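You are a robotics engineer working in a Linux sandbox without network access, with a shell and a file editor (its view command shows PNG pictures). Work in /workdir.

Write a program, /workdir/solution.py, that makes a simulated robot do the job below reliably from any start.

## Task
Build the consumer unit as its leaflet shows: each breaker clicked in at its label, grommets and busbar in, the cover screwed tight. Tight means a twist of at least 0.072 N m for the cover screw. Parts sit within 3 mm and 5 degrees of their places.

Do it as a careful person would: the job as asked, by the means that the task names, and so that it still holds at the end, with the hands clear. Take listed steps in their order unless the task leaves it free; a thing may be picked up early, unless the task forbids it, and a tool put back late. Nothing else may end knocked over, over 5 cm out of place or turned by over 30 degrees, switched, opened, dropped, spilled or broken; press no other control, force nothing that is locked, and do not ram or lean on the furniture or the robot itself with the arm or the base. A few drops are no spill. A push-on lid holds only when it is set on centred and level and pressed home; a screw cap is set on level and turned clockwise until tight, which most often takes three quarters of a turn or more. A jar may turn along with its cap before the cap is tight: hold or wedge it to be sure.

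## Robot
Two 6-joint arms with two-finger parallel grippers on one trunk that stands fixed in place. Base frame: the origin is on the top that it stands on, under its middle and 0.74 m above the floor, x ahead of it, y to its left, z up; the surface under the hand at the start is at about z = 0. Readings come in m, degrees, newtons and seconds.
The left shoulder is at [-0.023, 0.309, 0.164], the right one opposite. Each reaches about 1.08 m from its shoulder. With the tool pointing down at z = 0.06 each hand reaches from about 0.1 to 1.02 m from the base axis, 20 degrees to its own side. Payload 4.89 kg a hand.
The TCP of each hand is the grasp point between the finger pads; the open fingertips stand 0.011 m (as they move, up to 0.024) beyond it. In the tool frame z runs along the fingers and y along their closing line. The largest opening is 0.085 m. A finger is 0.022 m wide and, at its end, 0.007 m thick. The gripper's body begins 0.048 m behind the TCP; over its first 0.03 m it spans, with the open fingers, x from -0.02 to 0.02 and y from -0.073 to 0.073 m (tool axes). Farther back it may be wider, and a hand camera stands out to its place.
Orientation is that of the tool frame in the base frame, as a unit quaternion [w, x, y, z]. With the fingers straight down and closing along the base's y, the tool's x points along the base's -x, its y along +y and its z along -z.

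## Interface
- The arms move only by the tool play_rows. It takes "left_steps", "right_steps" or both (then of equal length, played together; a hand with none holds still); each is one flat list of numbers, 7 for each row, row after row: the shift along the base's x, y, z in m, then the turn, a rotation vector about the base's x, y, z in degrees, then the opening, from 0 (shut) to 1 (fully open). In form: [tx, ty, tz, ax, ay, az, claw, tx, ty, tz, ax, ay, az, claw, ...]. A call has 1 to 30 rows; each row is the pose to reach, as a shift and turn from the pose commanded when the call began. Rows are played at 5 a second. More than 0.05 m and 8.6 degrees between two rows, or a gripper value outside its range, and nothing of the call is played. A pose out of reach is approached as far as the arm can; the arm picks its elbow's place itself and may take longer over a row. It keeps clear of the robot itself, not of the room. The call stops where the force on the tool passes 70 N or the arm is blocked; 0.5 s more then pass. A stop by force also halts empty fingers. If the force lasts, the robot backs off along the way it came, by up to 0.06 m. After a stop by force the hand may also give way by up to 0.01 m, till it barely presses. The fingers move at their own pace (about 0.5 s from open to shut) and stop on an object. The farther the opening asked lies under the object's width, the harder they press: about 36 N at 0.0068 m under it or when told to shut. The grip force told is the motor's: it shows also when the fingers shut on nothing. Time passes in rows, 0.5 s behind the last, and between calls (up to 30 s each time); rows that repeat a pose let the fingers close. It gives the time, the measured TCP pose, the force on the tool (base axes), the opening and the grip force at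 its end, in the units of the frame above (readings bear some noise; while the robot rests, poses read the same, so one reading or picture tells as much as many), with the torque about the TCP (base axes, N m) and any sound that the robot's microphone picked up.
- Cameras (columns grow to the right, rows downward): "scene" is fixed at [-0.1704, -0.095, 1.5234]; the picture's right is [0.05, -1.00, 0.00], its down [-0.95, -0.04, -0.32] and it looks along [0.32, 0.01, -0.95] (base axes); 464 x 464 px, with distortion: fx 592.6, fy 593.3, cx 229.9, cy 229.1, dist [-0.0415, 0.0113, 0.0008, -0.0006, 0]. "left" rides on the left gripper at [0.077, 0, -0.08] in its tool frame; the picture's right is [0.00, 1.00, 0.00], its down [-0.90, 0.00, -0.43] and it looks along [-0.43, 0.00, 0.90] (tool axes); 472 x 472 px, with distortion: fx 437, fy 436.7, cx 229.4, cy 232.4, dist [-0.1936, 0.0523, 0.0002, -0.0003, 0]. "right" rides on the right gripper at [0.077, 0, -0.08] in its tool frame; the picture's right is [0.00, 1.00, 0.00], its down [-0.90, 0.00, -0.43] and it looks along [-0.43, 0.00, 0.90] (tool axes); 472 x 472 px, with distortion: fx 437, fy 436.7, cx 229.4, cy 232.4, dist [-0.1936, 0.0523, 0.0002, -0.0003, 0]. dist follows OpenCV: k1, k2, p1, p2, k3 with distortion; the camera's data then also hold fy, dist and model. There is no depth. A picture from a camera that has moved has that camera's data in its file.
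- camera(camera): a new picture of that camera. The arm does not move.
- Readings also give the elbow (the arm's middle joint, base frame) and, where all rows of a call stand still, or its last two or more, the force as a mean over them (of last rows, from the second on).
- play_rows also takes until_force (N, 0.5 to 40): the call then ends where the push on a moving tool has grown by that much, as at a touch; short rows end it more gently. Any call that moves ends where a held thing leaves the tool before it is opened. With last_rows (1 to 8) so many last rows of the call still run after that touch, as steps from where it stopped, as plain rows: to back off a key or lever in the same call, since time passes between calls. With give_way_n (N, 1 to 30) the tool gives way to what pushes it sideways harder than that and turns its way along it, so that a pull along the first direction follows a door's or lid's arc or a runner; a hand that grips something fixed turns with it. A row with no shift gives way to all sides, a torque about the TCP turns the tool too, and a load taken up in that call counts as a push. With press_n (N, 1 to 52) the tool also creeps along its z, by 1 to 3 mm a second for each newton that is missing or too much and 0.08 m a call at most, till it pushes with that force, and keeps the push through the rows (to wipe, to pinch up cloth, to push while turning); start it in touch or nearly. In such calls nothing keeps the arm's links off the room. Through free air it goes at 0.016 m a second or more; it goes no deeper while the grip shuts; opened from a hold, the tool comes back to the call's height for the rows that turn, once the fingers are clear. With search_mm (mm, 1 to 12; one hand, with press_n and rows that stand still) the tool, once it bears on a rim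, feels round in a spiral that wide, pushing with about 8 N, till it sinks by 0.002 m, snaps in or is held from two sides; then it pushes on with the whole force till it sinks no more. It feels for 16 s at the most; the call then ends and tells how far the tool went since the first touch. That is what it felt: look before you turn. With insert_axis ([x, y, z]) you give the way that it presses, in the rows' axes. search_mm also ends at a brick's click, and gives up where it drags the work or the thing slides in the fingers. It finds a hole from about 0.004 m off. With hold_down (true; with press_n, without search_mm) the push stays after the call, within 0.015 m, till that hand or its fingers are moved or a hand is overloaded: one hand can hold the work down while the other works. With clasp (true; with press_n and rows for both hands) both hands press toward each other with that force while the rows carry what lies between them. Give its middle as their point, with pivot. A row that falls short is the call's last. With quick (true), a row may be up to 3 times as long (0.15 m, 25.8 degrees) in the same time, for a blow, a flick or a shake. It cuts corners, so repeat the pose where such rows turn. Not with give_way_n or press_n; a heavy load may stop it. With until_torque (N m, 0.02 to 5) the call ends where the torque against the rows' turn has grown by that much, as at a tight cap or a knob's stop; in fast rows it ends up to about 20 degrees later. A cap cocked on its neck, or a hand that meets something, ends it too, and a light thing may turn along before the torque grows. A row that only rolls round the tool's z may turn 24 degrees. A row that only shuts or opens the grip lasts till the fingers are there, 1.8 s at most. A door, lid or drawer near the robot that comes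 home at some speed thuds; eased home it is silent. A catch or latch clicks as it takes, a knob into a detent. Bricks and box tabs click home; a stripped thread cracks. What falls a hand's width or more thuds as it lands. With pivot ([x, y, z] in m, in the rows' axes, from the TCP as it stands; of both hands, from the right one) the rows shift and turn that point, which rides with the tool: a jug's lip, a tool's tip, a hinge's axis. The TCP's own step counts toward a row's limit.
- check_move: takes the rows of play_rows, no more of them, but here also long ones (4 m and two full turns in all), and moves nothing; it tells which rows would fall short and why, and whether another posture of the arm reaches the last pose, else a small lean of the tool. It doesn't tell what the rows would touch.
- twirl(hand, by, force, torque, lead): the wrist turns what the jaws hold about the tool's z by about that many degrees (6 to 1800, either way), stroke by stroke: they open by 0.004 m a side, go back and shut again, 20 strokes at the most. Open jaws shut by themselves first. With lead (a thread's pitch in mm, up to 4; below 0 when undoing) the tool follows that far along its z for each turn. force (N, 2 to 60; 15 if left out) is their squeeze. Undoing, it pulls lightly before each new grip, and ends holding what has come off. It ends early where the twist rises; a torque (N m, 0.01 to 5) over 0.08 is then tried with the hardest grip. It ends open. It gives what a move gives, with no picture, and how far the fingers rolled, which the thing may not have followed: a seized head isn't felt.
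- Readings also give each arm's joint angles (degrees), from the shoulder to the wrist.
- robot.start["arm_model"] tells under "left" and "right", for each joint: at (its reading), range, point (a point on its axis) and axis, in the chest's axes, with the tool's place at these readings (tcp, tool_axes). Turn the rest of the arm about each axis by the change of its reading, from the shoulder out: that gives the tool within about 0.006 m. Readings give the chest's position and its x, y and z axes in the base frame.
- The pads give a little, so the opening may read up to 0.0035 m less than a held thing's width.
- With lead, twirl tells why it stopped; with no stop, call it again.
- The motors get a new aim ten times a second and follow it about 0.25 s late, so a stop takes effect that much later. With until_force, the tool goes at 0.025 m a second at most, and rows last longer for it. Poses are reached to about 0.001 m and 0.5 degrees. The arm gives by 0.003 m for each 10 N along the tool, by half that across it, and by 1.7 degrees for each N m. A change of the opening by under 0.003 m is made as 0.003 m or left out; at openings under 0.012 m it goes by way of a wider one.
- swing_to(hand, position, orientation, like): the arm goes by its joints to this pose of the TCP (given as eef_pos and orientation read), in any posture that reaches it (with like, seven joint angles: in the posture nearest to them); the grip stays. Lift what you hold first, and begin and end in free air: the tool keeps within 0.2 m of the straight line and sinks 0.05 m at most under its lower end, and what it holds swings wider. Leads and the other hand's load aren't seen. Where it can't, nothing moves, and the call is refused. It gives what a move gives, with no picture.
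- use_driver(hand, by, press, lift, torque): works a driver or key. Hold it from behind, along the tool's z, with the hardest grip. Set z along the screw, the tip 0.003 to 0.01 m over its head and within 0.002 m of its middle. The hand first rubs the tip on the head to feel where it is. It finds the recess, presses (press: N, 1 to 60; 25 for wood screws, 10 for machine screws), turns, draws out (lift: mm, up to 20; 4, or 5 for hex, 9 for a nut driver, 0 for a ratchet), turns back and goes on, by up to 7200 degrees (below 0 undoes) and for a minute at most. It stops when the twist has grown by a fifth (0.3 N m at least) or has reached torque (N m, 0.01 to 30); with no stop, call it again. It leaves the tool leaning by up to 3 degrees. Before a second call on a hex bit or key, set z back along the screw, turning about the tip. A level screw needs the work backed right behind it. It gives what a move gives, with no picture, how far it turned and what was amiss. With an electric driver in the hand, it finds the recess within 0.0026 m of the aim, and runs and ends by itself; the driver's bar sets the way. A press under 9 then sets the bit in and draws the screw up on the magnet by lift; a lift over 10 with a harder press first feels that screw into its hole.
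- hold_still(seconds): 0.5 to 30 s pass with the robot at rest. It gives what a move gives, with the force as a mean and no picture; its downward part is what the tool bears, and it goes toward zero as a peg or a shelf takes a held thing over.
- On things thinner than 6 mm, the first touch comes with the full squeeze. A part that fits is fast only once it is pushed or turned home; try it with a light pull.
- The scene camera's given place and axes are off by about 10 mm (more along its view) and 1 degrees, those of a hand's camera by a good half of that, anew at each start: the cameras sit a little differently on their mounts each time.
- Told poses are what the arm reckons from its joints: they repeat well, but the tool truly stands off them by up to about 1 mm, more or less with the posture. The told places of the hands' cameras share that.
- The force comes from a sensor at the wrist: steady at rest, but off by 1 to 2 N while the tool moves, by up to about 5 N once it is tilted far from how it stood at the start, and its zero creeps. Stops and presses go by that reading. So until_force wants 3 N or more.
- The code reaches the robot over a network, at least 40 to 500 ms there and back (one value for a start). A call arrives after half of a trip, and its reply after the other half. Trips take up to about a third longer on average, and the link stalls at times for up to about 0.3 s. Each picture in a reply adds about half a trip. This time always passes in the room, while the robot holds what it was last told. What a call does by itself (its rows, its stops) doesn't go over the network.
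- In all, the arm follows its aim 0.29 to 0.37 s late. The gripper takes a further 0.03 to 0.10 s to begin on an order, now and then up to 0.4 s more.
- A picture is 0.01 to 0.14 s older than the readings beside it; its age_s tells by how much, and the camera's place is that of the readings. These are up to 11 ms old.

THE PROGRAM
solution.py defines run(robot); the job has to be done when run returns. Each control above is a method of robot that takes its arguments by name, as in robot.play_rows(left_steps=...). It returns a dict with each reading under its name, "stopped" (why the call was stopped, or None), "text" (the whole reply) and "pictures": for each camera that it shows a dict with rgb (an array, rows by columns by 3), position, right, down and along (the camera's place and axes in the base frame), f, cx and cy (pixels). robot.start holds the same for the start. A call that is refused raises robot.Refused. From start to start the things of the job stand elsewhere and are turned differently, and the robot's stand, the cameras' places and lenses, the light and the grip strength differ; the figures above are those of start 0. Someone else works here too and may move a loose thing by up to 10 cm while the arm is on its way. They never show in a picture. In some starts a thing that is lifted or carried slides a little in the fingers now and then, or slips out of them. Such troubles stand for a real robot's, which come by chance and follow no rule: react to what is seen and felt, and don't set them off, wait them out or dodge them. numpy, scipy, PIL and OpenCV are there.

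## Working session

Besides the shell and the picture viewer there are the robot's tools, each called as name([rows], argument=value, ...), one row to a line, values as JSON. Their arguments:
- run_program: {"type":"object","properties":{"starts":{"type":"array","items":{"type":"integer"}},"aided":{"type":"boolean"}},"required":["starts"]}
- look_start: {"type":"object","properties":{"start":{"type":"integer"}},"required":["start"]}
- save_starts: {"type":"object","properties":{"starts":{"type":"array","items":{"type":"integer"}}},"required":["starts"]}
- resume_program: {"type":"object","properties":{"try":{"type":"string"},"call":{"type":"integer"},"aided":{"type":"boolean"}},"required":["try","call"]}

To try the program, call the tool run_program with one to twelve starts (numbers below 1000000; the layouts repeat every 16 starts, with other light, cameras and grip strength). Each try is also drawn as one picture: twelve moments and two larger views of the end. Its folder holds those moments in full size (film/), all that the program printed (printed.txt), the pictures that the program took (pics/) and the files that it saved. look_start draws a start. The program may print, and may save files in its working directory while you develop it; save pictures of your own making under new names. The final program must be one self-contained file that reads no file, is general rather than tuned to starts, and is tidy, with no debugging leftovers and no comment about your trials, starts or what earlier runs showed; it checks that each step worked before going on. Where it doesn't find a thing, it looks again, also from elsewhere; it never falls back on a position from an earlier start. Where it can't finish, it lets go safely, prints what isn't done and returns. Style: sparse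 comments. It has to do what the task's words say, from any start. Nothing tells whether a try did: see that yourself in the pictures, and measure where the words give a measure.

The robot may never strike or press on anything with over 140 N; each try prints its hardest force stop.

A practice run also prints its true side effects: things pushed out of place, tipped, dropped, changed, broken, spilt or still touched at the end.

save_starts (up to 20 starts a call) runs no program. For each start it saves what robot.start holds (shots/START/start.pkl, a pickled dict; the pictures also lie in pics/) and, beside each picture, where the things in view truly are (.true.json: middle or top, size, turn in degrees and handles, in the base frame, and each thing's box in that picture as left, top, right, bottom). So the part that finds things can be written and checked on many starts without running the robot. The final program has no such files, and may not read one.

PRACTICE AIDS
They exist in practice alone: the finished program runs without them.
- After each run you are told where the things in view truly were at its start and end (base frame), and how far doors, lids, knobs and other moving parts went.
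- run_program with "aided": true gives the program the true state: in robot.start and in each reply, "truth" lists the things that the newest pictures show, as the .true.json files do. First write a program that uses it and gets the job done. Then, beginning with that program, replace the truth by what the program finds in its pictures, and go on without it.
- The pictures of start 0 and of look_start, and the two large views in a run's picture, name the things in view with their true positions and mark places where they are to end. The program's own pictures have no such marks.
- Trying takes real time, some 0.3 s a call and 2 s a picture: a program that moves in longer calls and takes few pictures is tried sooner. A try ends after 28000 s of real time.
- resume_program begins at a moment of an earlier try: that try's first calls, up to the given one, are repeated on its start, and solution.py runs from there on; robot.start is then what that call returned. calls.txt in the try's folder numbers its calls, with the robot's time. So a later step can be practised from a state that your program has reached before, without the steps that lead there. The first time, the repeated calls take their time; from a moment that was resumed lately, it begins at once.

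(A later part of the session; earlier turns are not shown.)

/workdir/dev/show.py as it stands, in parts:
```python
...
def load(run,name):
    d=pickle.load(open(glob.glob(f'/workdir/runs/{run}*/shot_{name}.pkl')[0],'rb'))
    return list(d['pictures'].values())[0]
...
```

```bash
cd /workdir && cat src/i_plan.py src/j_work.py dev/rec.py dev/e3.py dev/mk.sh
```

```text
# ---------------------------------------------------------------- choosing a hand and a grip

CARRY_Z = 0.112


def approach(tool):
    """The pose from which the hand comes in along its fingers."""
    return tool @ shift(z=-max(0.08, (0.13 - tool[2, 3]) / max(-tool[2, 2], 0.5)))


def hoist(shape, T):
    """The upward shift that takes a part clear of all that stands on the table."""
    return shift(z=max(0.025, CARRY_Z - carry(T, shape.corners)[:, 2].min()))


class Move:
    def __init__(self, cost, arm, grip, target, final):
        self.cost, self.arm, self.grip, self.target, self.final = cost, arm, grip, target, final


class Planner:
    def __init__(self, bench, part, without=()):
        self.bench, self.part, self.without, self.spaces = bench, part, [part, *without], {}

    def cost(self, arm, grip, T, least=0.002, from_robot=0.001):
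        """How awkward it is to take or leave the part at T like this; infinite where it can't be done."""
        tool = T @ grip.T
        if tool[2, 2] > -0.12 or moved(tool, hand_balls(grip.width - 0.002))[:, 2].min() < 0.0003:
            return np.inf
        way = [arm.chain.ik(P, margin=5) for P in (tool, shift(z=0.025) @ tool, hoist(self.part.shape, T) @ tool, approach(tool))]
        if any(q is None or q[2] < 18 or not 14 < q[4] < 166 for q in way) or np.ptp(way, axis=0).max() > 70:
            return np.inf
        if (arm, grip.opening) not in self.spaces:
            self.spaces[arm, grip.opening] = arm.space(grip.opening, without=self.without)
        room = np.inf
        for q in way:
            gaps = self.spaces[arm, grip.opening].gaps(q)
            if gaps[0] < least or gaps[1] < from_robot or gaps[2] < 0:
                return np.inf
            room = min(room, gaps[0], gaps[1] + 0.003)
        return max(0, 1 - room / 0.01) + grip.cost + max(0, 40 - way[0][2]) / 40 + 0.3 * np.linalg.norm(tool[:3, 3] - arm.chain.base)

    def options(self, T, holds, least=0.002):
        costs = [(self.cost(arm, grip, T, least), arm, grip) for arm, grip in holds]
        return [c for c in costs if c[0] < np.inf]

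    def endings(self):
        """The ways to put the part in its place."""
        part, holds = self.part, list(itertools.product(self.bench.arms, self.part.kind.grips))
        goals = [part.goal, part.goal @ HALF_TURN][:1 + part.twins]
        return [Move(cost, arm, grip, goal, True) for goal in goals
                for cost, arm, grip in self.options(self.bench.box.T @ goal, [h for h in holds if h[1].final], 0.0005)]

    def spots(self, rest):
        """Free places on the table, the handiest first."""
        bench, shape = self.bench, self.part.shape
        (_, low), (_, high) = bench.area
        points = np.array(list(itertools.product(np.arange(0.12, 0.56, 0.02), np.arange(low + 0.12, high - 0.12, 0.02), [0.004])))
        solids = Solids([t for t in bench.obstacles() + bench.stands if t is not self.part])
        free = solids.gaps(np.c_[points, np.zeros(len(points))])
        way = np.linalg.norm(points - self.part.middle, axis=1) + np.linalg.norm(points - bench.box.middle, axis=1)
        rest, tried = pose(-carry(rest, shape.centre) * [1, 1, 0]) @ rest, []
        for k in np.argsort(0.15 * way - np.minimum(free, 0.09)):
            if free[k] > 0.02 and all(np.linalg.norm(points[k] - p) > 0.035 for p in tried):
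                tried.append(points[k])
                places = [pose(points[k] * [1, 1, 0], rz(yaw)) @ rest for yaw in range(0, 360, 30)]
                yield [T for T in places if solids.gaps(moved(T, part_balls(shape))).min() > 0.012]

    def next_move(self):
        """Straight to the part's place if one grip will do, else to a place from which it will."""
        part, endings = self.part, self.endings()
        starts = self.options(part.T, itertools.product(self.bench.arms, part.kind.grips))
        direct = [Move(cost + end.cost, arm, grip, end.target, True)
                  for cost, arm, grip in starts for end in endings if end.arm is arm and end.grip is grip]
        if direct:
            return min(direct, key=lambda m: m.cost)
        starts.sort(key=lambda s: s[0])
        onward = list({(end.arm, end.grip): 0 for end in endings})
        upright, as_now = part.kind.rests[0], pose((0, 0, part.T[2, 3]), part.T[:3, :3])
        as_now = resting(part.kind.plain, part.T[:3, :3]) if part.name in ("grommet", "busbar") else as_now
        righting = [h for h in itertools.product(self.bench.arms, part.kind.grips) if 0.45 < -(upright @ h[1].T)[2, 2]]
        for rest, holds in ((as_now, onward), (upright, onward), (as_now, righting)):
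            able = [s for s in starts if (rest @ s[2].T)[2, 2] < -0.45][:10]
            holds = [h for h in holds if (rest @ h[1].T)[2, 2] < -0.45]
            for places in itertools.islice(self.spots(rest), 25 if able and holds else 0):
                moves = [Move(first + cost + (T @ grip.T)[2, 2], arm, grip, T, False)
                         for T in places if any(self.cost(*h, T, 0.008, 0.008) < np.inf for h in holds)
                         for first, arm, grip in able for cost in [self.cost(arm, grip, T, 0.005)] if cost < np.inf]
                if moves:
                    return min(moves, key=lambda m: m.cost)
        return None


# ---------------------------------------------------------------- taking and placing

IN_HAND = spread((2, 0.5, 2), (0.3, 3, 0.3))
FIXED = spread((1.5, 1.5, 0.7), (0.15, 0.15, 0.3))


class Work:
    def __init__(self, bench):
        self.bench = bench

    def locate(self, part, views, sigma=spread((6, 6, 0.4), (0.4, 0.4, 5))):
        T, score, count = fit(part.shape, part.T, views, sigma, reaches=(14, 8, 4, 3, 2, 2), others=self.bench.besides(part), slack=0)
        note("locate", part.name, score, count, (T - part.T)[:3, 3] / MM, apart(T, part.T)[1])
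        return T if score > 0.5 and count > 20 else None

    def take(self, part, move):
        arm, grip = move.arm, move.grip
        arm.opening = grip.opening
        arm.travel(arm.chain.ik(approach(part.T @ grip.T)))
        T = self.locate(part, [arm.look()])
        if T is None:
            raise Trouble("not there")
        part.T = T
        tool = part.T @ grip.T
        arm.straight(tool @ shift(z=-0.06))
        reply = arm.play(line(arm.T, tool, 0.005) + [tool], until_force=6)
        note("down", reply["stopped"], (arm.T - tool)[:3, 3] / MM, apart(arm.T, tool)[1])
        arm.grip(0)
        note("gap", arm.gap, grip.width)
        arm.load = Thing("load", part.shape, inv(grip.T))
        self.bench.things.remove(part)
        arm.straight(hoist(part.shape, part.T) @ tool)

    def in_hand(self, arm, view):
        T, score, count = fit(arm.load.shape, arm.T @ arm.load.T, [view], IN_HAND, arm.T[:3, :3], (10, 6, 4, 3, 2, 2), pivot=arm.T[:3, 3], slack=0)
        held = inv(arm.T) @ T
        note("in hand", score, count, (held - arm.load.T)[:3, 3] / MM, np.degrees(rotvec(held[:3, :3] @ arm.load.T[:3, :3].T)))
        arm.load.T = held

    def box_from(self, arm, view):
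        bench = self.bench
        others = [t for t in bench.things if t is not bench.box] + ([Thing("load", arm.load.shape, arm.T @ arm.load.T)] if arm.load else [])
        T, score, count = fit(BASE, arm.box, [view], FIXED, reaches=(8, 5, 3, 2), others=others, slack=0)
        note("box", score, count, (inv(arm.box) @ T)[:3, 3] / MM, np.degrees(rotvec((inv(arm.box) @ T)[:3, :3])))
        return T

    def let_go(self, part, move):
        arm = move.arm
        part.T = arm.T @ arm.load.T
        arm.grip(move.grip.opening)
        arm.load = None
        arm.straight(approach(arm.T))
        self.bench.things.append(part)

    def set_down(self, part, move):
        arm = move.arm
        arm.travel(arm.chain.ik(hoist(part.shape, move.target) @ move.target @ move.grip.T))
        self.in_hand(arm, arm.look())
        tool = move.target @ inv(arm.load.T)
        arm.straight(shift(z=0.008) @ tool)
        reply = arm.play(line(arm.T, shift(z=-0.006) @ tool, 0.001), until_force=3)
        note("set", reply["stopped"], (arm.T - tool)[:3, 3] / MM, arm.force)
        self.let_go(part, move)

    def seat(self, part, move, way, force):
        arm = move.arm
        goal = arm.box @ shift(way[0][0]) @ move.target
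        arm.travel(arm.chain.ik(hoist(part.shape, goal) @ goal @ move.grip.T))
        view = arm.look()
        self.in_hand(arm, view)
        box = self.box_from(arm, view)
        at = lambda *p: box @ shift(*p) @ move.target @ inv(arm.load.T)
        off = lambda: ((inv(box) @ arm.T @ arm.load.T - move.target)[:3, 3] / MM, np.degrees(rotvec((inv(box) @ arm.T @ arm.load.T @ inv(move.target))[:3, :3])))
        for p in way:
            reply = arm.play(line(arm.T, at(*p), 0.005) + [at(*p)], until_force=5)
            note("way", p, bool(reply["stopped"]), *off(), arm.force)
            if reply["stopped"]:
                break
        else:
            reply = arm.play(line(arm.T, at(0, 0, -0.003), 0.002), until_force=5)
            note("touch", bool(reply["stopped"]), *off(), arm.force)
        for f in force:
            reply = arm.play([arm.T] * 8, press_n=f, insert_axis=[0, 0, -1])
            note("press", f, reply["stopped"], *off(), arm.force, reply["text"].split("\n")[-1] if "chest" not in reply["text"].split("\n")[-1] else "")
        arm.play([shift(z=0.00034 * arm.force[2]) @ arm.T] * 2)
        note("eased", *off(), arm.force)
        self.in_hand(arm, arm.look())
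        self.let_go(part, move)
        view = arm.look()
        box = self.box_from(arm, view)
        T, score, count = fit(part.shape, box @ move.target, [view], spread((2, 2, 3), (2, 2, 2)), others=self.bench.besides(part), slack=0)
        note("seated", score, count, (inv(box) @ T - move.target)[:3, 3] / MM, np.degrees(rotvec((inv(box) @ T @ inv(move.target))[:3, :3])))
        part.T = self.bench.box.T @ move.target

    def install(self, part, way, force):
        while True:
            move = Planner(self.bench, part).next_move()
            note("plan", part.name, move.arm.name, move.final, move.cost)
            self.take(part, move)
            if move.final:
                return self.seat(part, move, way, force)
            self.set_down(part, move)


# ---- development only: recording
import pickle, time, sys, traceback, glob, os
class Rec:
    def __init__(s, robot, n=0):
        s.r, s.start, s.Refused, s.n = robot, robot.start, robot.Refused, n
        s.f = open('rec.pkl', 'ab'); s.put('start', {}, robot.start); s.log = open('log.txt', 'a'); s.clock = 0; s.truth = robot.start.get('truth')
    def put(s, name, kw, reply):
        r = dict(reply)
        if r.get('pictures'): r['pictures'] = {k: dict(p, rgb=cv2.imencode('.png', np.asarray(p['rgb']))[1]) for k, p in r['pictures'].items()}
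        pickle.dump((name, kw, r), s.f); s.f.flush()
    def __getattr__(s, name):
        if name.startswith('__'): raise AttributeError(name)
        def call(**kw):
            s.n += 1
            try: reply = getattr(s.r, name)(**kw)
            except s.Refused as e:
                s.put(name, kw, {'refused': str(e)}); print(s.n, name, 'REFUSED', e, file=s.log, flush=True); raise
            s.put(name, kw, reply); s.clock = reply.get('clock', s.clock); s.truth = reply.get('truth') or s.truth
            h = next((k[:-6] for k in kw if k.endswith('_steps')), kw.get('hand', kw.get('camera')))
            o = {k: v for k, v in kw.items() if not k.endswith('_steps')}
            t = reply['text']; t = t.split('chest axes')[-1].split('\n', 1)[1:] if 'chest axes' in t else [t]
            print(s.n, s.clock, name, h, len(kw.get(f'{h}_steps', [])) // 7, o, reply.get(f'{h}_eef_pos', ''), reply.get(f'{h}_ft_force', ''), reply.get(f'{h}_finger_gap', ''), ' | '.join(t).replace('\n', ' | ')[:600], file=s.log, flush=True)
            return reply
        return call
def save_state(bench, name):
    r = bench.robot; bench.robot = None
    import io
    class P(pickle.Pickler):
        def persistent_id(s, o):
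            if isinstance(o, type) and o.__name__ in globals() and globals()[o.__name__] is o: return ('g', o.__name__)
            if isinstance(o, Shape):
                for k, v in globals().items():
                    if v is o: return ('g', k)
    with open('state_%s_%d.pkl' % (name, r.n), 'wb') as f: P(f).dump(bench)
    bench.robot = r
def load_state(path):
    class U(pickle.Unpickler):
        def persistent_load(s, p): return globals()[p[1]]
    return U(open(path, 'rb')).load()
REC = [None]
def note(*a):
    f = lambda x: np.round(x, 1 if np.abs(x).max() > 3 else 2).tolist() if isinstance(x, np.ndarray) else round(float(x), 4 if abs(x) < .1 else 2) if isinstance(x, (float, np.floating)) else str(x)[:90]
    with open('notes.txt', 'a') as h: print(getattr(REC[0], 'n', ''), *map(f, a), file=h)
def resume(robot, path):
    """continue from a saved state"""
    path = glob.glob('/workdir/runs/' + path)[0]
    r = REC[0] = Rec(robot, int(path.split('_')[-1][:-4])); b = load_state(path); b.robot = r
    for t in b.things:
        if isinstance(t, Part): t.kind = KINDS[t.name] if t.name in KINDS else KINDS[1 if t.shape.bounds[1, 0] < .01 else 2]
    return r, b
def run(robot):
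    r = REC[0] = Rec(robot); t = time.time()
    b = Bench(r)
    try:
        b.survey(); b.labels = b.read_labels(); b.views = []; save_state(b, 'survey')
        w = Work(b)
        for g, x in zip(b.named('grommet'), NOTCHES):
            g.goal = shift(x, NOTCH_Y, NOTCH_Z); w.install(g, [(0, 0, 0.034)], (10, 25))
        save_state(b, 'grommet')
        for n, x in list(b.labels.items()):
            p = b.named(n)[0]; p.goal = shift(x, 0, RAIL_Z)
            w.install(p, [(0.002, 0, 0.066), (0, 0, 0.064), (0, 0, 0.008)] if x > .07 else [(0.002, 0, 0.012), (0, 0, 0.008)], (10, 20, 32)); save_state(b, 'breaker')
        p = b.named('busbar')[0]; p.goal = shift(.018, SLOT_Y, SLOT_Z); w.install(p, [(0, 0, 0.013)], (10, 20, 32)); save_state(b, 'busbar')
        p = b.named('cover')[0]; p.goal = shift(z=RIM_Z); w.install(p, [(0, 0, 0.012)], (8,)); save_state(b, 'cover')
    except Exception: print(traceback.format_exc()[-300:])
    print('done', r.n, r.clock, time.time() - t)
#!/bin/bash
cd /workdir
cat src/*.py dev/rec.py "$@" > solution.py
python3 -c "import ast;ast.parse(open('solution.py').read())"
```

```bash
cd /workdir && ls runs/010_start12 runs/010_start12/film runs/010_start12/pics | head -100; cat runs/010_start12/notes.txt | head -150
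```

```text
runs/010_start12:
calls.txt
film
film.png
log.txt
notes.txt
pics
printed.txt
rec.pkl
solution.py
state_breaker_140.pkl
state_breaker_176.pkl
state_breaker_197.pkl
state_breaker_217.pkl
state_breaker_237.pkl
state_breaker_256.pkl
state_breaker_276.pkl
state_breaker_297.pkl
state_busbar_315.pkl
state_cover_332.pkl
state_grommet_119.pkl
state_survey_53.pkl

runs/010_start12/film:
00_0s.png
01_24s.png
02_54s.png
03_81s.png
04_146s.png
05_190s.png
06_228s.png
07_284s.png
08_365s.png
09_453s.png
10_560s.png
11_690s.png

runs/010_start12/pics:
000_left.json
000_left.png
000_right.json
000_right.png
000_scene.json
000_scene.png
004_left.json
004_left.png
007_left.json
007_left.png
009_left.json
009_left.png
012_left.json
012_left.png
014_left.json
014_left.png
017_left.json
017_left.png
020_left.json
020_left.png
022_left.json
022_left.png
024_left.json
024_left.png
027_left.json
027_left.png
029_left.json
029_left.png
031_left.json
031_left.png
034_left.json
034_left.png
036_left.json
036_left.png
042_right.json
042_right.png
044_right.json
044_right.png
047_right.json
047_right.png
049_right.json
049_right.png
052_right.json
052_right.png
055_right.json
055_right.png
057_right.json
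057_right.png
059_right.json
059_right.png
062_right.json
062_right.png
064_right.json
064_right.png
066_right.json
066_right.png
069_right.json
069_right.png
078_right.json
078_right.png
085_right.json
085_right.png
53 plan grommet right True 0.36
55 locate grommet 0.72 132.8 [-0.58, -0.97, -0.04] 0.23
57 down None [0.18, 0.25, 0.14] 0.14
58 gap 0.0087 0.009
62 in hand 0.67 83.4 [-0.75, 0.17, 0.24] [-0.23, -0.66, 0.02]
62 box 0.72 237.2 [-0.09, -0.03, -0.03] [0.02, -0.1, -0.01]
63 way (0, 0, 0.034) False [-0.3, 0.0, 33.9] [0.1, -0.13, -0.11] [0.2, 0.2, 0.5]
64 touch True [-0.2, -0.2, 27.8] [0.1, -0.13, -0.11] [0.5, -0.7, 1.0]
65 press 10 None [0.5, -0.1, 17.5] [0.18, -0.37, -0.03] [0.1, -4.4, 3.1] 
66 press 25 None [0.29, 0.26, -0.35] [0.18, -0.21, -0.03] [-3.9, -5.0, 24.2] 
67 eased [0.4, 0.36, -0.25] [0.18, -0.37, -0.03] [-0.3, -4.4, 6.5]
68 in hand 0.6 81.4 [-0.23, -0.29, 0.24] [0.09, -0.38, -0.16]
71 box 0.74 298.4 [-0.28, -0.27, -0.25] [-0.03, 0.0, -0.02]
71 seated 0.78 125.8 [0.4, -0.08, -0.58] [-0.34, -0.88, -0.02]
71 plan grommet left False -0.68
75 locate grommet 0.77 142.4 [0.06, 0.76, -0.04] 0.26
77 down None [-0.23, -0.23, -0.03] 0.23
78 gap 0.0087 0.009
81 in hand 0.68 67.8 [-0.19, -0.35, 0.48] [-0.13, -0.19, -0.06]
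83 set stopped in row 11 (left hand): the force on the tool changed by as much as was asked; the  [0.05, 0.06, -0.5] [0.2, 0.5, 0.5]
85 plan grommet left True 0.37
87 locate grommet 0.8 131.6 [0.51, 0.44, -0.02] 0.42
89 down None [0.29, -0.01, 0.52] 0.34
90 gap 0.0092 0.009
93 in hand 0.74 69.0 [-0.71, -0.16, 0.42] [-0.01, -0.36, -0.04]
93 box 0.72 217.8 [0.35, -0.4, -0.32] [-0.08, -0.02, -0.02]
94 way (0, 0, 0.034) False [0.7, -0.4, 34.8] [0.06, -0.15, -0.05] [0.0, 0.0, 0.1]
95 touch True [0.7, -0.6, 10.9] [-0.1, 0.18, 0.03] [0.2, -1.3, -0.9]
96 press 10 None [0.73, 0.07, 0.67] [-0.02, -0.06, -0.05] [-0.5, -2.4, 7.7] 
97 press 25 None [0.73, 0.17, 0.27] [-0.02, -0.06, -0.14] [-4.7, 0.9, 26.1] 
98 eased [0.52, 0.17, 0.47] [-0.02, 0.1, 0.03] [0.1, -2.9, 5.1]
99 in hand 0.69 71.0 [0.9, 0.19, -1.71] [0.01, -1.2, -0.0]
102 box 0.73 286.4 [0.37, -0.37, -0.2] [-0.02, 0.03, -0.04]
102 seated 0.77 110.0 [0.34, 0.35, -0.37] [-0.13, -0.77, -0.0]
102 plan grommet left True 0.97
104 locate grommet 0.82 120.6 [-0.44, 0.39, -0.02] 0.32
106 down None [-0.25, -0.11, 0.68] 0.27
107 gap 0.0087 0.009
110 in hand 0.72 72.0 [0.8, 0.0, 0.0] [-0.18, -1.06, 0.04]
110 box 0.71 209.6 [0.38, -0.45, -0.05] [-0.08, 0.02, -0.06]
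111 way (0, 0, 0.034) False [-0.5, -0.4, 33.9] [-0.02, 0.17, -0.01] [0.1, 0.2, 0.5]
112 touch True [-0.55, 0.23, 1.92] [-0.02, 0.17, -0.01] [0.3, -0.2, 1.4]
113 press 10 None [-0.44, 0.33, 1.71] [-0.02, 0.0, -0.01] [-1.3, 2.0, 10.0] 
114 press 25 None [-0.2, 0.09, 1.31] [0.06, 0.09, -0.01] [-5.3, 5.2, 25.9] 
115 eased [-0.1, -0.01, 1.41] [0.06, 0.09, -0.01] [-0.9, 1.3, 5.5]
116 in hand 0.73 71.0 [-0.59, 0.34, 0.33] [0.03, -0.88, -0.08]
119 box 0.76 249.2 [0.5, -0.56, -0.07] [-0.06, 0.08, -0.05]
119 seated 0.79 112.0 [0.47, 0.35, 0.76] [-0.16, -0.82, -0.06]
119 plan main switch right True 0.27
123 locate main switch 0.65 281.6 [-0.69, -0.2, -0.16] 0.0686
125 down None [0.51, -0.47, -0.17] 0.35
126 gap 0.0449 0.0442
129 in hand 0.62 213.4 [0.33, 0.24, -0.05] [-0.01, 0.11, 0.12]
129 box 0.79 355.2 [0.1, -0.03, -0.19] [0.01, -0.1, 0.01]
130 way (0.002, 0, 0.012) False [2.2, 0.4, 12.1] [0.13, -0.25, 0.09] [0.3, 0.1, -1.4]
131 way (0, 0, 0.008) False [-0.3, 0.2, 8.0] [-0.03, 0.24, 0.09] [0.5, 0.7, -1.5]
132 touch True [-0.44, 0.27, 1.03] [-0.03, 0.24, -0.4] [0.1, 0.3, -1.1]
133 press 10 None [-0.44, 0.37, 0.82] [-0.2, 0.08, -0.4] [-1.8, -1.9, 7.5] 
134 press 20 None [0.06, 0.17, 0.02] [-0.11, -0.0, -0.4] [-4.1, -4.2, 19.6] heard: snap
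135 press 32 None [-0.04, 0.17, -0.18] [-0.03, 0.08, -0.4] [-5.9, -6.4, 29.7] 
136 eased [-0.04, 0.17, -0.18] [-0.03, 0.08, -0.4] [-1.4, -0.9, 5.3]
137 in hand 0.58 217.2 [-0.26, -0.47, 0.41] [0.0, 0.4, 0.04]
140 box 0.72 391.6 [0.26, -0.05, -0.15] [0.02, -0.06, -0.02]
140 seated 0.58 270.6 [0.09, -0.14, -0.53] [-0.14, 0.09, -0.26]
140 plan earth leakage breaker left False -0.34
144 locate earth leakage breaker 0.7 288.0 [-0.18, 0.65, 0.71] 0.61
146 down None [-0.15, -0.29, 0.04] 0.17
147 gap 0.0449 0.0442
150 in hand 0.73 109.2 [-1.19, -0.48, 0.1] [0.24, 0.01, 0.02]
152 set stopped in row 11 (left hand): the force on the tool changed by as much as was asked; the  [0.4, -0.22, 0.28] [-0.1, 0.7, 1.5]
154 plan earth leakage breaker right True 0.24
158 locate earth leakage breaker 0.69 282.2 [-0.31, -0.46, -0.14] 0.22
160 down None [0.13, 0.16, 0.09] 0.23
161 gap 0.0449 0.0442
165 in hand 0.62 213.4 [0.42, -0.21, -0.24] [0.07, 0.19, 0.15]
165 box 0.78 241.6 [0.29, -0.27, -0.06] [-0.0, -0.15, -0.02]
166 way (0.002, 0, 0.012) False [2.3, 0.1, 12.0] [-0.1, 0.03, 0.08] [-0.1, 0.6, -1.7]
167 way (0, 0, 0.008) False [0.2, -0.5, 8.6] [-0.1, 0.03, 0.08] [0.1, 0.5, -1.9]
168 touch True [0.3, 0.37, 1.73] [0.31, 0.12, 0.08] [0.5, 0.2, -2.0]
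169 press 10 None [-0.1, 0.47, 1.43] [0.23, 0.03, 0.08] [-1.1, -1.4, 7.3] 
170 press 20 None [0.2, 0.06, 0.33] [-0.02, -0.05, -0.08] [-3.4, -4.3, 15.4] heard: snap
171 press 32 None [0.2, 0.16, 0.23] [0.07, 0.03, -0.08] [-5.7, -6.2, 29.6] 
172 eased [0.1, 0.17, 0.23] [0.15, 0.12, -0.08] [-0.4, -1.0, 4.8]
173 in hand 0.46 215.4 [0.44, -0.1, 0.33] [0.17, 0.03, -0.07]
176 box 0.74 370.2 [0.04, -0.28, 0.06] [0.05, -0.15, -0.03]
176 seated 0.58 209.6 [0.1, -0.11, -0.71] [-0.02, 0.41, -0.08]
176 plan oven breaker left True 0.61
180 locate oven breaker 0.75 218.8 [0.31, 0.12, 0.09] 0.4
182 down None [-0.01, -0.28, 0.66] 0.0995
183 gap 0.0449 0.0442
186 in hand 0.69 175.4 [0.33, 0.09, 0.13] [-0.26, -0.13, -0.09]
186 box 0.84 186.8 [0.35, -0.35, -0.31] [-0.0, -0.01, -0.0]
187 way (0.002, 0, 0.012) False [2.4, -0.2, 12.3] [-0.09, -0.09, 0.06] [0.2, -0.1, -0.8]
188 way (0, 0, 0.008) False [0.5, -0.7, 8.1] [-0.09, -0.09, 0.06] [0.0, 0.0, -0.5]
189 touch True [0.4, -0.06, 1.84] [-0.09, -0.09, 0.06] [-0.1, -0.3, 0.2]
190 press 10 None [0.5, -0.12, 1.73] [-0.09, -0.25, -0.43] [-1.0, -0.7, 7.5] 
191 press 20 None [0.1, -0.32, 0.54] [-0.09, -0.09, -0.43] [-4.1, 2.6, 18.1] heard: snap
192 press 32 None [0.2, -0.33, -0.86] [-0.09, -0.09, -0.43] [-6.4, 4.8, 27.3] 
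193 eased [0.2, -0.43, -0.86] [-0.09, -0.09, -0.43] [-1.9, 1.3, 5.3]
194 in hand 0.42 170.8 [-1.2, 0.29, -1.43] [0.05, -1.23, 0.02]
197 box 0.8 264.4 [0.42, -0.49, -0.05] [-0.03, 0.02, -0.01]
197 seated 0.63 133.8 [-0.5, -0.1, -0.25] [-0.1, 0.38, -0.44]
197 plan hob breaker right True 0.49
200 locate hob breaker 0.73 219.8 [-0.69, -0.32, 0.02] 0.4
202 down None [0.45, -0.14, -0.48] 0.23
203 gap 0.0449 0.0442
206 in hand 0.66 145.4 [-0.79, -0.14, -0.35] [-0.13, -0.31, -0.22]
206 box 0.71 214.8 [-0.18, 0.14, -0.05] [-0.0, 0.04, -0.01]
207 way (0.002, 0, 0.012) False [1.7, 0.2, 11.8] [-0.08, 0.22, -0.13] [0.7, 0.5, -0.9]
208 way (0, 0, 0.008) False [-0.4, -0.7, 8.4] [-0.08, 0.22, -0.13] [0.3, 0.2, -1.1]
209 touch True [0.14, 0.38, 1.32] [0.08, -0.26, -0.04] [0.8, 1.0, 0.6]
210 press 10 None [-0.06, 0.48, 1.13] [0.0, -0.18, -0.13] [-1.3, -1.4, 10.5] 
211 press 20 None [-0.05, 0.08, -0.07] [-0.08, -0.1, -0.13] [-3.6, -3.4, 18.3] heard: snap
212 press 32 None [-0.05, 0.08, -0.17] [-0.08, -0.1, -0.13] [-6.4, -5.8, 31.5] 
213 eased [-0.05, -0.02, -0.17] [-0.08, -0.1, -0.13] [-0.3, -0.5, 2.8]
214 in hand 0.68 145.4 [-0.16, -0.03, 0.03] [-0.03, -0.4, -0.03]
217 box 0.71 249.8 [-0.08, 0.03, 0.05] [-0.03, 0.01, -0.01]
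217 seated 0.7 216.8 [-0.16, 0.04, 0.14] [0.05, 0.1, 0.13]
217 plan socket breaker right True 0.46
220 locate socket breaker 0.72 214.8 [-0.43, 0.05, -0.26] 0.0905
222 down None [0.46, -0.21, 0.34] 0.36
223 gap 0.0449 0.0442
226 in hand 0.68 173.8 [0.37, 0.5, -0.17] [-0.09, 0.17, -0.06]
226 box 0.71 127.0 [-0.05, 0.09, -0.14] [-0.07, -0.03, 0.02]
227 way (0.002, 0, 0.012) False [2.9, 1.1, 12.3] [0.2, -0.02, 0.17] [0.2, 0.2, -0.8]
228 way (0, 0, 0.008) False [-0.4, 0.2, 7.5] [0.29, 0.06, -0.31] [0.0, 0.1, -0.7]
229 touch True [-0.25, -0.05, 1.8] [-0.28, 0.3, 0.09] [0.5, 0.1, 0.8]
230 press 10 None [-0.35, 0.35, 1.6] [-0.28, 0.3, 0.09] [-0.5, -0.8, 8.5] 
231 press 20 None [-0.04, 0.26, 0.59] [-0.12, 0.14, -0.07] [-4.7, -3.5, 18.8] heard: snap
232 press 32 None [-0.45, 0.25, 0.31] [-0.12, 0.46, 0.09] [-7.0, -5.9, 28.8] 
233 eased [-0.45, 0.25, 0.31] [-0.12, 0.46, 0.09] [-1.8, -1.7, 5.1]
234 in hand 0.43 171.4 [0.12, -0.66, 0.52] [0.01, 0.12, -0.2]
237 box 0.7 231.0 [0.19, -0.28, -0.14] [-0.02, -0.04, -0.02]
237 seated 0.61 140.8 [-0.33, -0.0, -0.31] [0.04, 0.47, 0.05]
237 plan fan breaker right True 0.44
239 locate fan breaker 0.71 214.8 [-0.52, -0.11, 0.19] 0.0539
241 down None [0.12, -0.17, 0.01] 0.0952
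242 gap 0.0449 0.0442
245 in hand 0.67 169.8 [0.22, 0.04, -0.6] [-0.05, -0.32, -0.04]
245 box 0.68 125.0 [-0.06, -0.06, -0.08] [-0.07, -0.03, -0.02]
246 way (0.002, 0, 0.012) False [1.8, 0.4, 12.1] [0.01, -0.02, -0.05] [0.3, 0.7, -0.7]
247 way (0, 0, 0.008) False [0.6, -0.0, 7.7] [0.01, -0.02, -0.05] [0.4, 0.4, -0.7]
248 touch True [0.01, 0.1, 1.81] [0.01, -0.02, -0.05] [0.5, 0.4, 0.8]
249 press 10 None [0.01, 0.39, 1.71] [0.09, -0.1, 0.03] [-1.0, -1.0, 8.6] 
250 press 20 None [-0.29, -0.01, 0.63] [0.01, 0.14, 0.03] [-3.7, -2.9, 18.8] heard: snap
251 press 32 None [-0.69, -0.01, 0.15] [0.01, 0.47, 0.12] [-5.9, -4.8, 32.3] 
252 eased [-0.69, -0.11, 0.15] [0.01, 0.47, 0.12] [0.3, -0.2, 3.6]
253 in hand 0.41 166.8 [-1.73, -0.15, 0.58] [0.06, -1.02, -0.03]
256 box 0.69 212.0 [0.03, -0.1, -0.07] [0.01, -0.03, -0.02]
256 seated 0.63 142.8 [-0.06, -0.06, -0.27] [-0.0, 0.2, -0.11]
```

View /workdir/start0/pics/000_scene.png

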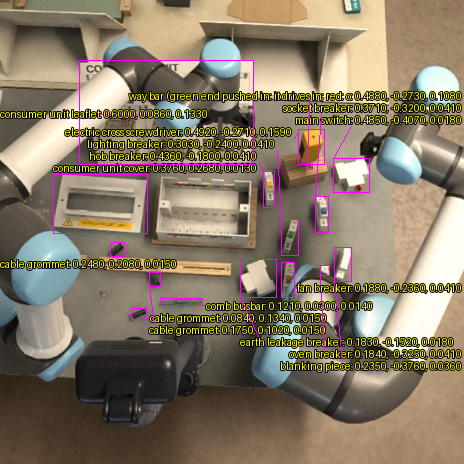

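```bash
cd /workdir && cat dev/lib.py dev/replay.py dev/ins.py dev/t_plan.py dev/t_why.py; cat shots/12/pics/000_scene.true.json | head -c 5000
```

```text
import glob,pickle,sys,os
sys.path.insert(0,'/workdir/dev')
for f in sorted(glob.glob('/workdir/src/*.py')): exec(compile(open(f).read(),f,'exec'))
from mont import mont
from show import load
def draw(view,things,scale=3,reach=2,crop=True,others=(),gam=0.8,size=None):
    im=(255*(np.clip(view.rgb,0,255)[...,::-1]/255)**gam).astype(np.uint8)
    pts=[]
    for shape,T in things:
        e=Edges(shape,T,view,others)
        if len(e):
            e.search(T,reach); m,w,_,_=e.match(T,1.6); pts+=list(zip(e.uv,w/e.weight))
    o=np.zeros(2)
    if crop and pts:
        U=np.array([p[0] for p in pts]); c=(U.min(0)+U.max(0))/2; h=(U.max(0)-U.min(0)).max()/2+12
        o=c-h; scale=(size or 450)/(2*h); n=int(size or 450)
    else: n=int(472*scale)
    im=cv2.warpAffine(im,np.array([[scale,0,-o[0]*scale],[0,scale,-o[1]*scale]]),(n,n),flags=cv2.INTER_CUBIC)
    for uv,w in pts: cv2.circle(im,tuple(int(x) for x in np.round((uv-o)*scale*16)),18,(0,int(255*min(1,2*w)),int(255*min(1,2-2*w))),-1,cv2.LINE_AA,4)
    return im
from lib import *
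import time
exec(open('/workdir/dev/rec.py').read())
def records(d):
    out=[]; f=open(glob.glob(f'/workdir/runs/{d}/rec.pkl')[0],'rb')
    while True:
        try: out.append(pickle.load(f))
        except EOFError: return out
def decode(r):
    r=dict(r)
    if r.get('pictures'): r['pictures']={k:dict(p,rgb=cv2.imdecode(p['rgb'],1)) for k,p in r['pictures'].items()}
    return r
class End(BaseException): pass
class Replay:
    class Refused(Exception): pass
    def __init__(s,d,n0=0): s.rec=records(d); s.start=decode(s.rec[0][2]); s.n=s.n0=n0; s.clock=0; s.truth=None
    def __getattr__(s,name):
        if name.startswith('__'): raise AttributeError(name)
        def call(**kw):
            s.n+=1
            if s.n-s.n0>=len(s.rec): raise End('record ended')
            n,k,r=s.rec[s.n-s.n0]
            if n!=name: raise End(f'call {s.n}: {name} but recorded {n}')
            if 'refused' in r: raise s.Refused(r['refused'])
            s.truth=r.get('truth') or s.truth
            return decode(r)
        return call
def views_of(d,mounts=None):
    """all hand pictures of a run, with hides"""
    R=Replay(d); b=Bench(R); out=[]
    for k,(n,kw,r) in enumerate(R.rec):
        if n=='camera':
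            a=b.arms[HANDS.index(kw['camera'])]; R.n=k-1; v=a.look(); v.arm=a; v.call=k; v.tool=a.T; v.gap=a.gap; out.append(v)
        elif 'left_eef_pos' in r:
            for a in b.arms: a.read(r)
    return b,out
from t_det import *
def run_views(d,state='survey'):
    b=load_state(sorted(glob.glob(f'/workdir/runs/{d}/state_{state}_*.pkl'))[0]); b2,vs=views_of(d)
    for a,a2 in zip(b.arms,b2.arms): a2.mount[:]=a.mount; a2.box=a.box
    return b,{v.call:v for v in vs}
from t_det import *
def fresh(s):
    b=load_state(f'/workdir/dev/state_inv_{s}.pkl')
    for t in b.things:
        if isinstance(t,Part): t.kind=KINDS[t.name] if t.name in KINDS else KINDS[1 if t.shape.bounds[1,0]<.01 else 2]
    b.unseen=b.unseen[:1]; b.fence()
    return b
def lean(g):
    a=round(math.degrees(math.acos(-g.T[2,2]))); return 'x z'[np.abs(g.T[:3,1]).argmax()].strip()+str(a or '')
def steps(b):
    L=b.labels; out=[]
    for g,x in zip(b.named('grommet'),NOTCHES): g.goal=shift(x,NOTCH_Y,NOTCH_Z); out.append(g)
    for n,x in L.items(): p=b.named(n)[0]; p.goal=shift(x,0,RAIL_Z); out.append(p)
    p=b.named('busbar')[0]; p.goal=shift(.018,SLOT_Y,SLOT_Z); out.append(p)
    p=b.named('cover')[0]; p.goal=shift(z=RIM_Z); out.append(p)
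    return out
if __name__=='__main__':
  for s in map(int,sys.argv[1:]):
    b=fresh(s); t=time.time(); o=[]
    for p in steps(b):
        w=p.name[:4]
        for k in range(3):
            m=Planner(b,p).next_move()
            if m is None: w+=':NONE'; break
            w+=f':{m.arm.name[0]}{lean(m.grip)}'+(f'({m.cost:.1f})' if m.final and m.cost>2.5 else '')
            if m.final: break
            p.T=m.target
        p.T=b.box.T@p.goal; o.append(w)
    print(s,' '.join(o),'%.0f s'%(time.time()-t),flush=True)
from t_plan import *
def why(b,part,arm,grip,T):
    tool=T@grip.T
    if tool[2,2]>-0.12: return None
    if moved(tool,hand_balls(grip.width-0.002))[:,2].min()<0.0003: return 'table'
    way=[arm.chain.ik(P,margin=5) for P in (tool,shift(z=0.025)@tool,hoist(part.shape,T)@tool,approach(tool))]
    if any(q is None for q in way): return 'ik'+''.join('x' if q is None else '.' for q in way)
    if any(q[2]<18 or not 14<q[4]<166 for q in way): return 'sing'
    if np.ptp(way,axis=0).max()>70: return 'jump'
    sp=arm.space(grip.opening,without=[part]); g=np.array([sp.gaps(q) for q in way]).min(0)
    def dist(t):
        return min(Solids([t]).gaps(np.r_[moved(arm.chain.fk(q),sp.hand),*arm_balls(arm.chain,q)[1:]]).min() for q in way)
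    w=min([t for t in b.obstacles() if t is not part],key=dist)
    return f'{w.name[:5]}{g[0]*1000:.0f}'+(f' rob{g[1]*1000:.0f}' if g[1]<.005 else '')+(f' fl{g[2]*1000:.0f}' if g[2]<0 else '')
def explain(b,p,T=None):
    T=p.T if T is None else T
    print(' ',p.name,np.round(carry(T,p.shape.centre),2),'x',np.round(T[:3,0],1),'y',np.round(T[:3,1],1))
    for a in b.arms:
        print('    ',a.name,' | '.join(f'{lean(g)}:{w}' for g in p.kind.grips if g.opening==min(h.opening for h in p.kind.grips if h.width==g.width) and (w:=why(b,p,a,g,T))))
def chart(b,title):
    im=np.full((330,480,3),60,np.uint8); px=lambda P:np.c_[240-(P[:,1]-b.box.T[1,3])*400,300-P[:,0]*400].astype(np.int32)
    for t in b.things+b.stands:
        for k in np.flatnonzero(t.shape.solid):
            C=np.array(list(itertools.product(*zip(t.shape.lo[k],t.shape.hi[k]))))
            if t.name=='leaflet': C=carry(inv(t.T),carry(t.T,LEAFLET.corners))
            c=tuple(map(int,t.shape.colour[k][::-1]))
            if t.shape.round[k] and t.name in('foot','mast'): cv2.circle(im,tuple(map(int,px(carry(t.T,t.shape.mid[k][None]))[0])),int(t.shape.half[k,0]*400),c,-1)
            else: cv2.fillConvexPoly(im,cv2.convexHull(px(carry(t.T,C))),c if t.name!='grommet' else (0,0,0))
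    cv2.putText(im,title,(5,20),0,.6,(255,255,255)); return im
if __name__=='__main__':
  ims=[]
  for spec in sys.argv[1:]:
    s,*ks=map(int,spec.split(',')); b=fresh(s); ims.append(chart(b,str(s))); print(s)
    for k,p in enumerate(steps(b)):
        if k in ks: explain(b,p)
        p.T=b.box.T@p.goal
  mont(ims,'/workdir/v/a.png',3)
{"time_s": 0.0, "things": [{"name": "comb busbar", "centre": [0.129, -0.042, 0.014], "size": [0.106, 0.009, 0.027], "yaw": -33.0, "tilt": 0, "foot_top_z": [0.0, 0.027], "box": [248, 232, 269, 251]}, {"name": "cable grommet", "centre": [0.097, 0.177, 0.015], "size": [0.034, 0.009, 0.031], "yaw": -2.0, "tilt": 0, "foot_top_z": [0.0, 0.031], "box": [243, 295, 259, 302]}, {"name": "cable grommet", "centre": [0.175, 0.155, 0.015], "size": [0.034, 0.009, 0.031], "yaw": -164.0, "tilt": 0, "foot_top_z": [0.0, 0.031], "box": [214, 281, 229, 294]}, {"name": "cable grommet", "centre": [0.101, 0.025, 0.015], "size": [0.034, 0.009, 0.031], "yaw": -148.0, "tilt": 0, "foot_top_z": [0.0, 0.031], "box": [259, 253, 271, 266]}, {"name": "consumer unit cover", "centre": [0.373, 0.295, 0.013], "size": [0.232, 0.15, 0.025], "yaw": -108.0, "tilt": 0, "foot_top_z": [0.0, 0.025], "box": [47, 268, 176, 367]}, {"name": "main switch", "centre": [0.359, -0.318, 0.041], "size": [0.036, 0.082, 0.081], "yaw": -87.0, "tilt": 0, "foot_top_z": [0.0, 0.081], "box": [203, 158, 230, 185]}, {"name": "earth leakage breaker", "centre": [0.15, -0.212, 0.018], "size": [0.036, 0.082, 0.081], "yaw": 172.0, "tilt": 90, "foot_top_z": [0.0, 0.036], "box": [255, 193, 265, 218]}, {"name": "oven breaker", "centre": [0.183, -0.326, 0.041], "size": [0.018, 0.082, 0.081], "yaw": -97.0, "tilt": 0, "foot_top_z": [0.0, 0.081], "box": [256, 174, 261, 189]}, {"name": "hob breaker", "centre": [0.369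, -0.203, 0.041], "size": [0.018, 0.082, 0.081], "yaw": -87.0, "tilt": 0, "foot_top_z": [0.0, 0.081], "box": [187, 175, 214, 191]}, {"name": "socket breaker", "centre": [0.355, -0.419, 0.041], "size": [0.018, 0.082, 0.081], "yaw": -91.0, "tilt": 0, "foot_top_z": [0.0, 0.081], "box": [216, 146, 240, 161]}, {"name": "fan breaker", "centre": [0.253, -0.274, 0.041], "size": [0.018, 0.082, 0.081], "yaw": -96.0, "tilt": 0, "foot_top_z": [0.0, 0.081], "box": [231, 171, 257, 197]}, {"name": "lighting breaker", "centre": [0.422, -0.264, 0.041], "size": [0.018, 0.082, 0.081], "yaw": -89.0, "tilt": 0, "foot_top_z": [0.0, 0.081], "box": [180, 163, 206, 185]}, {"name": "blanking piece", "centre": [0.336, -0.382, 0.036], "size": [0.018, 0.082, 0.072], "yaw": -89.0, "tilt": 0, "foot_top_z": [0.0, 0.072], "box": [218, 153, 242, 175]}, {"name": "cover screw", "centre": [0.182, 0.401, 0.003], "size": [0.009, 0.009, 0.018], "yaw": 50.0, "tilt": 80, "foot_top_z": [-0.004, 0.011], "box": [170, 378, 180, 384]}, {"name": "electric cross screwdriver", "centre": [0.523, -0.306, 0.159], "size": [0.042, 0.042, 0.134], "yaw": -94.0, "tilt": 0, "foot_top_z": [0.092, 0.226], "box": [157, 108, 176, 150]}, {"name": "way bar (green end pushed in: it drives in; red: o", "centre": [0.519, -0.305, 0.108], "moves": "slides", "axis": [-1.0, 0.07, -0.01], "now": 0.005, "shut_open": [-0.005, 0.005], "box": [162, 144, 177, 149]}]}
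```

View /workdir/runs/010_start12/film.png

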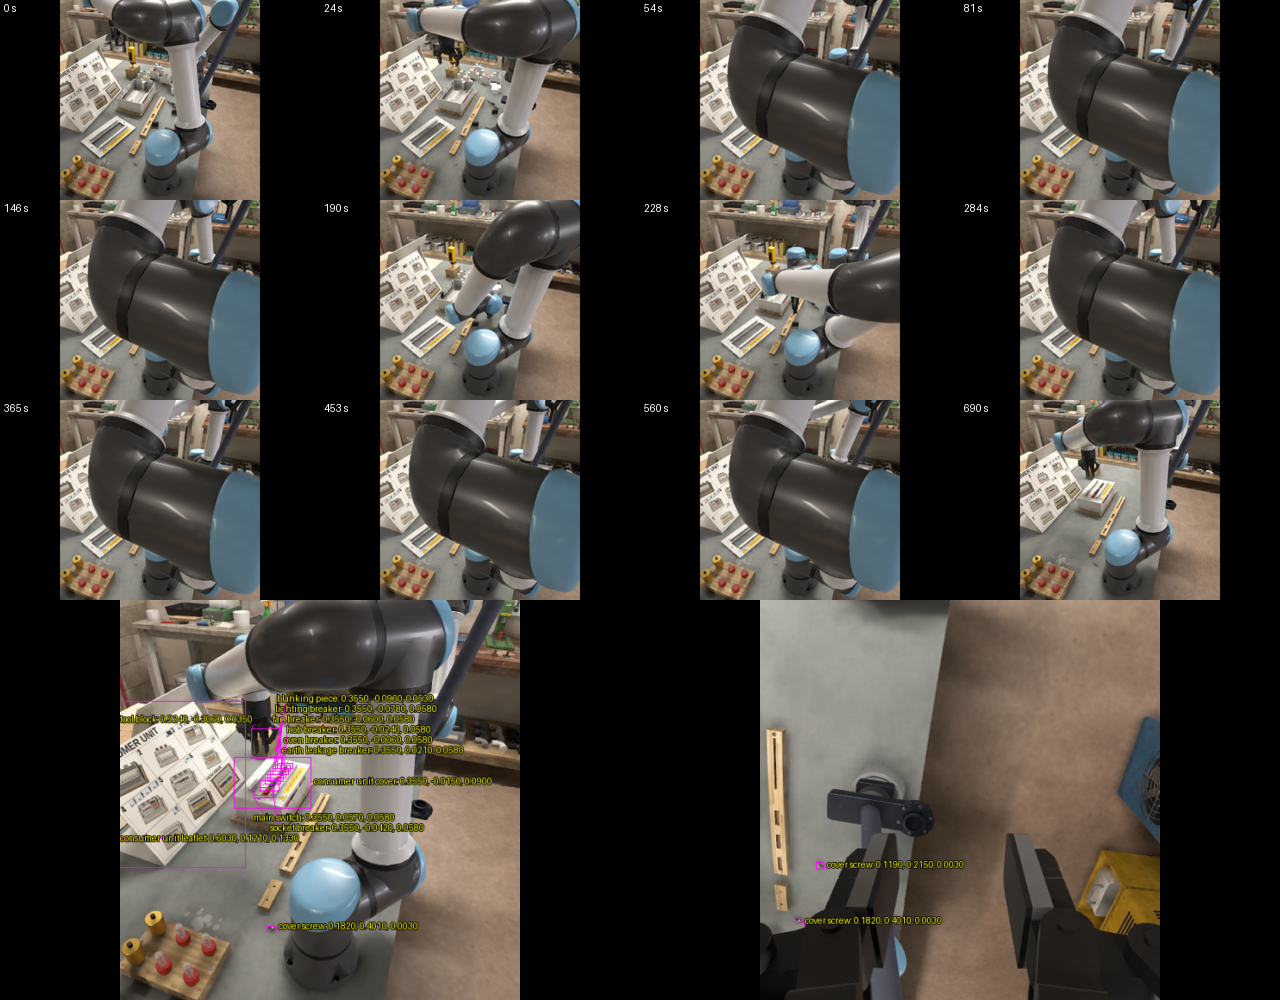

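```bash
cd /workdir && tail -n 42 runs/010_start12/notes.txt; cat runs/010_start12/printed.txt; python3 - <<'E'
import json,glob
for s in range(16):
    seen={}
    for f in glob.glob(f'/workdir/shots/{s}/pics/*.true.json'):
        for t in json.load(open(f))['things']:
            if 'screw' in t['name'] and 'driver' not in t['name'] or 'driver' in t['name']: seen[tuple(t['centre'])]=(t['name'][:9],t['centre'],t['yaw'],t['tilt'])
    print(s,list(seen.values()))
E
```

```text
282 gap 0.0449 0.0442
285 in hand 0.72 125.0 [-0.19, 0.14, -0.09] [-0.02, 0.06, 0.01]
285 box 0.7 134.8 [0.05, 0.09, -0.14] [-0.02, -0.03, -0.01]
286 way (0.002, 0, 0.066) False [2.8, 0.2, 65.8] [-0.15, -0.05, -0.02] [0.3, 0.6, 0.3]
287 way (0, 0, 0.064) False [-0.0, -0.2, 64.0] [0.41, 0.03, -0.02] [0.6, -0.3, 0.0]
288 way (0, 0, 0.008) False [-0.1, 0.3, 8.7] [-0.15, -0.05, -0.1] [0.2, 0.3, 0.3]
289 touch True [0.11, 0.39, 1.01] [-0.24, -0.13, -0.1] [-0.1, 0.0, 0.6]
290 press 10 None [0.01, 0.59, 0.81] [-0.24, -0.13, -0.1] [-2.0, -1.2, 8.5] 
291 press 20 None [0.51, -0.13, -0.17] [-0.15, 0.11, 0.14] [-3.4, -3.3, 19.6] heard: snap
292 press 32 None [0.01, 0.18, -1.06] [0.17, 0.28, 0.06] [-5.9, -4.8, 30.5] 
293 eased [-0.09, 0.08, -1.06] [0.17, 0.28, 0.06] [0.5, -0.4, 3.5]
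294 in hand 0.39 126.0 [1.53, -0.13, -1.14] [0.15, 0.89, -0.07]
297 box 0.74 181.0 [-0.08, 0.13, -0.03] [0.02, -0.02, -0.02]
297 seated 0.73 73.6 [-0.01, -0.06, 0.27] [-0.08, 0.13, 0.2]
297 plan busbar right True 2.64
299 locate busbar 0.66 136.4 [-1.1, -0.57, -0.04] 0.24
301 down None [-0.36, 0.92, -0.23] 0.3
302 gap 0.0221 0.0214
305 in hand 0.71 101.0 [0.14, -0.11, -0.24] [-0.0, 0.49, 0.03]
305 box 0.71 133.0 [0.22, -0.14, -0.3] [-0.01, -0.05, 0.09]
306 way (0, 0, 0.013) False [-0.5, -0.4, 12.7] [0.05, 0.13, 0.09] [0.1, 0.4, -1.4]
307 touch True [-0.04, -0.01, 0.77] [0.39, -0.12, 0.16] [0.0, 0.2, -1.3]
308 press 10 None [-0.34, 0.02, 0.72] [0.17, -0.12, 0.16] [-2.1, 1.0, 8.1] 
309 press 20 None [-0.33, 0.27, 0.59] [0.5, -0.1, 0.05] [-4.0, -0.6, 18.0] 
310 press 32 None [-0.32, 1.0, -2.01] [0.98, -0.08, -0.06] [-6.0, -7.9, 33.6] 
311 eased [-0.04, 0.62, -1.97] [0.17, -0.12, 0.16] [1.3, 3.0, 4.0]
312 in hand 0.68 101.0 [0.31, -0.22, -2.82] [0.07, -0.45, -0.04]
315 box 0.76 188.0 [-0.02, 0.05, -0.22] [0.06, -0.06, 0.05]
315 seated 0.79 138.4 [0.06, 0.12, 1.83] [0.87, -0.59, 0.24]
315 plan cover left True 1.15
318 locate cover 0.8 239.6 [0.02, 0.38, -0.53] 0.24
320 down None [0.24, -0.06, -0.1] 0.14
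321 gap 0.012 0.011
324 in hand 0.66 92.6 [0.08, 0.09, 0.49] [0.08, 0.3, -0.15]
324 box 0.88 4.0 [-0.0, -0.78, 0.09] [-0.01, 0.01, 0.04]
325 way (0, 0, 0.012) False [-0.2, -0.6, 11.6] [0.14, -0.08, 0.07] [0.8, -0.5, -1.2]
326 touch True [-0.1, -0.0, 4.6] [-0.1, 0.17, -0.18] [0.4, 0.3, -1.4]
327 press 8 None [-0.13, 0.03, -0.19] [-0.18, 0.08, -0.18] [-0.5, 1.4, 8.1] 
328 eased [-0.23, 0.03, -0.19] [-0.18, 0.08, -0.18] [0.7, 0.7, 0.2]
329 in hand 0.6 83.2 [0.04, 0.23, -0.09] [-0.24, 0.21, -0.13]
332 box 0.61 3.0 [-0.35, 0.0, 0.0] [0.0, -0.0, 0.0]
332 seated 0.75 239.6 [0.57, -0.48, 0.7] [-0.32, -0.21, 0.03]
done 332 689.9 469.7753460407257
0 [('electric ', [0.492, -0.271, 0.159], -72.0, 0)]
1 [('cover scr', [0.254, 0.265, 0.003], 82.0, 80), ('electric ', [0.482, -0.302, 0.159], -85.0, 0)]
2 [('electric ', [0.504, -0.285, 0.159], -108.0, 0)]
3 [('electric ', [0.532, -0.26, 0.159], -65.0, 0)]Traceback (most recent call last):
  File "<stdin>", line 6, in <module>
KeyError: 'yaw'
```

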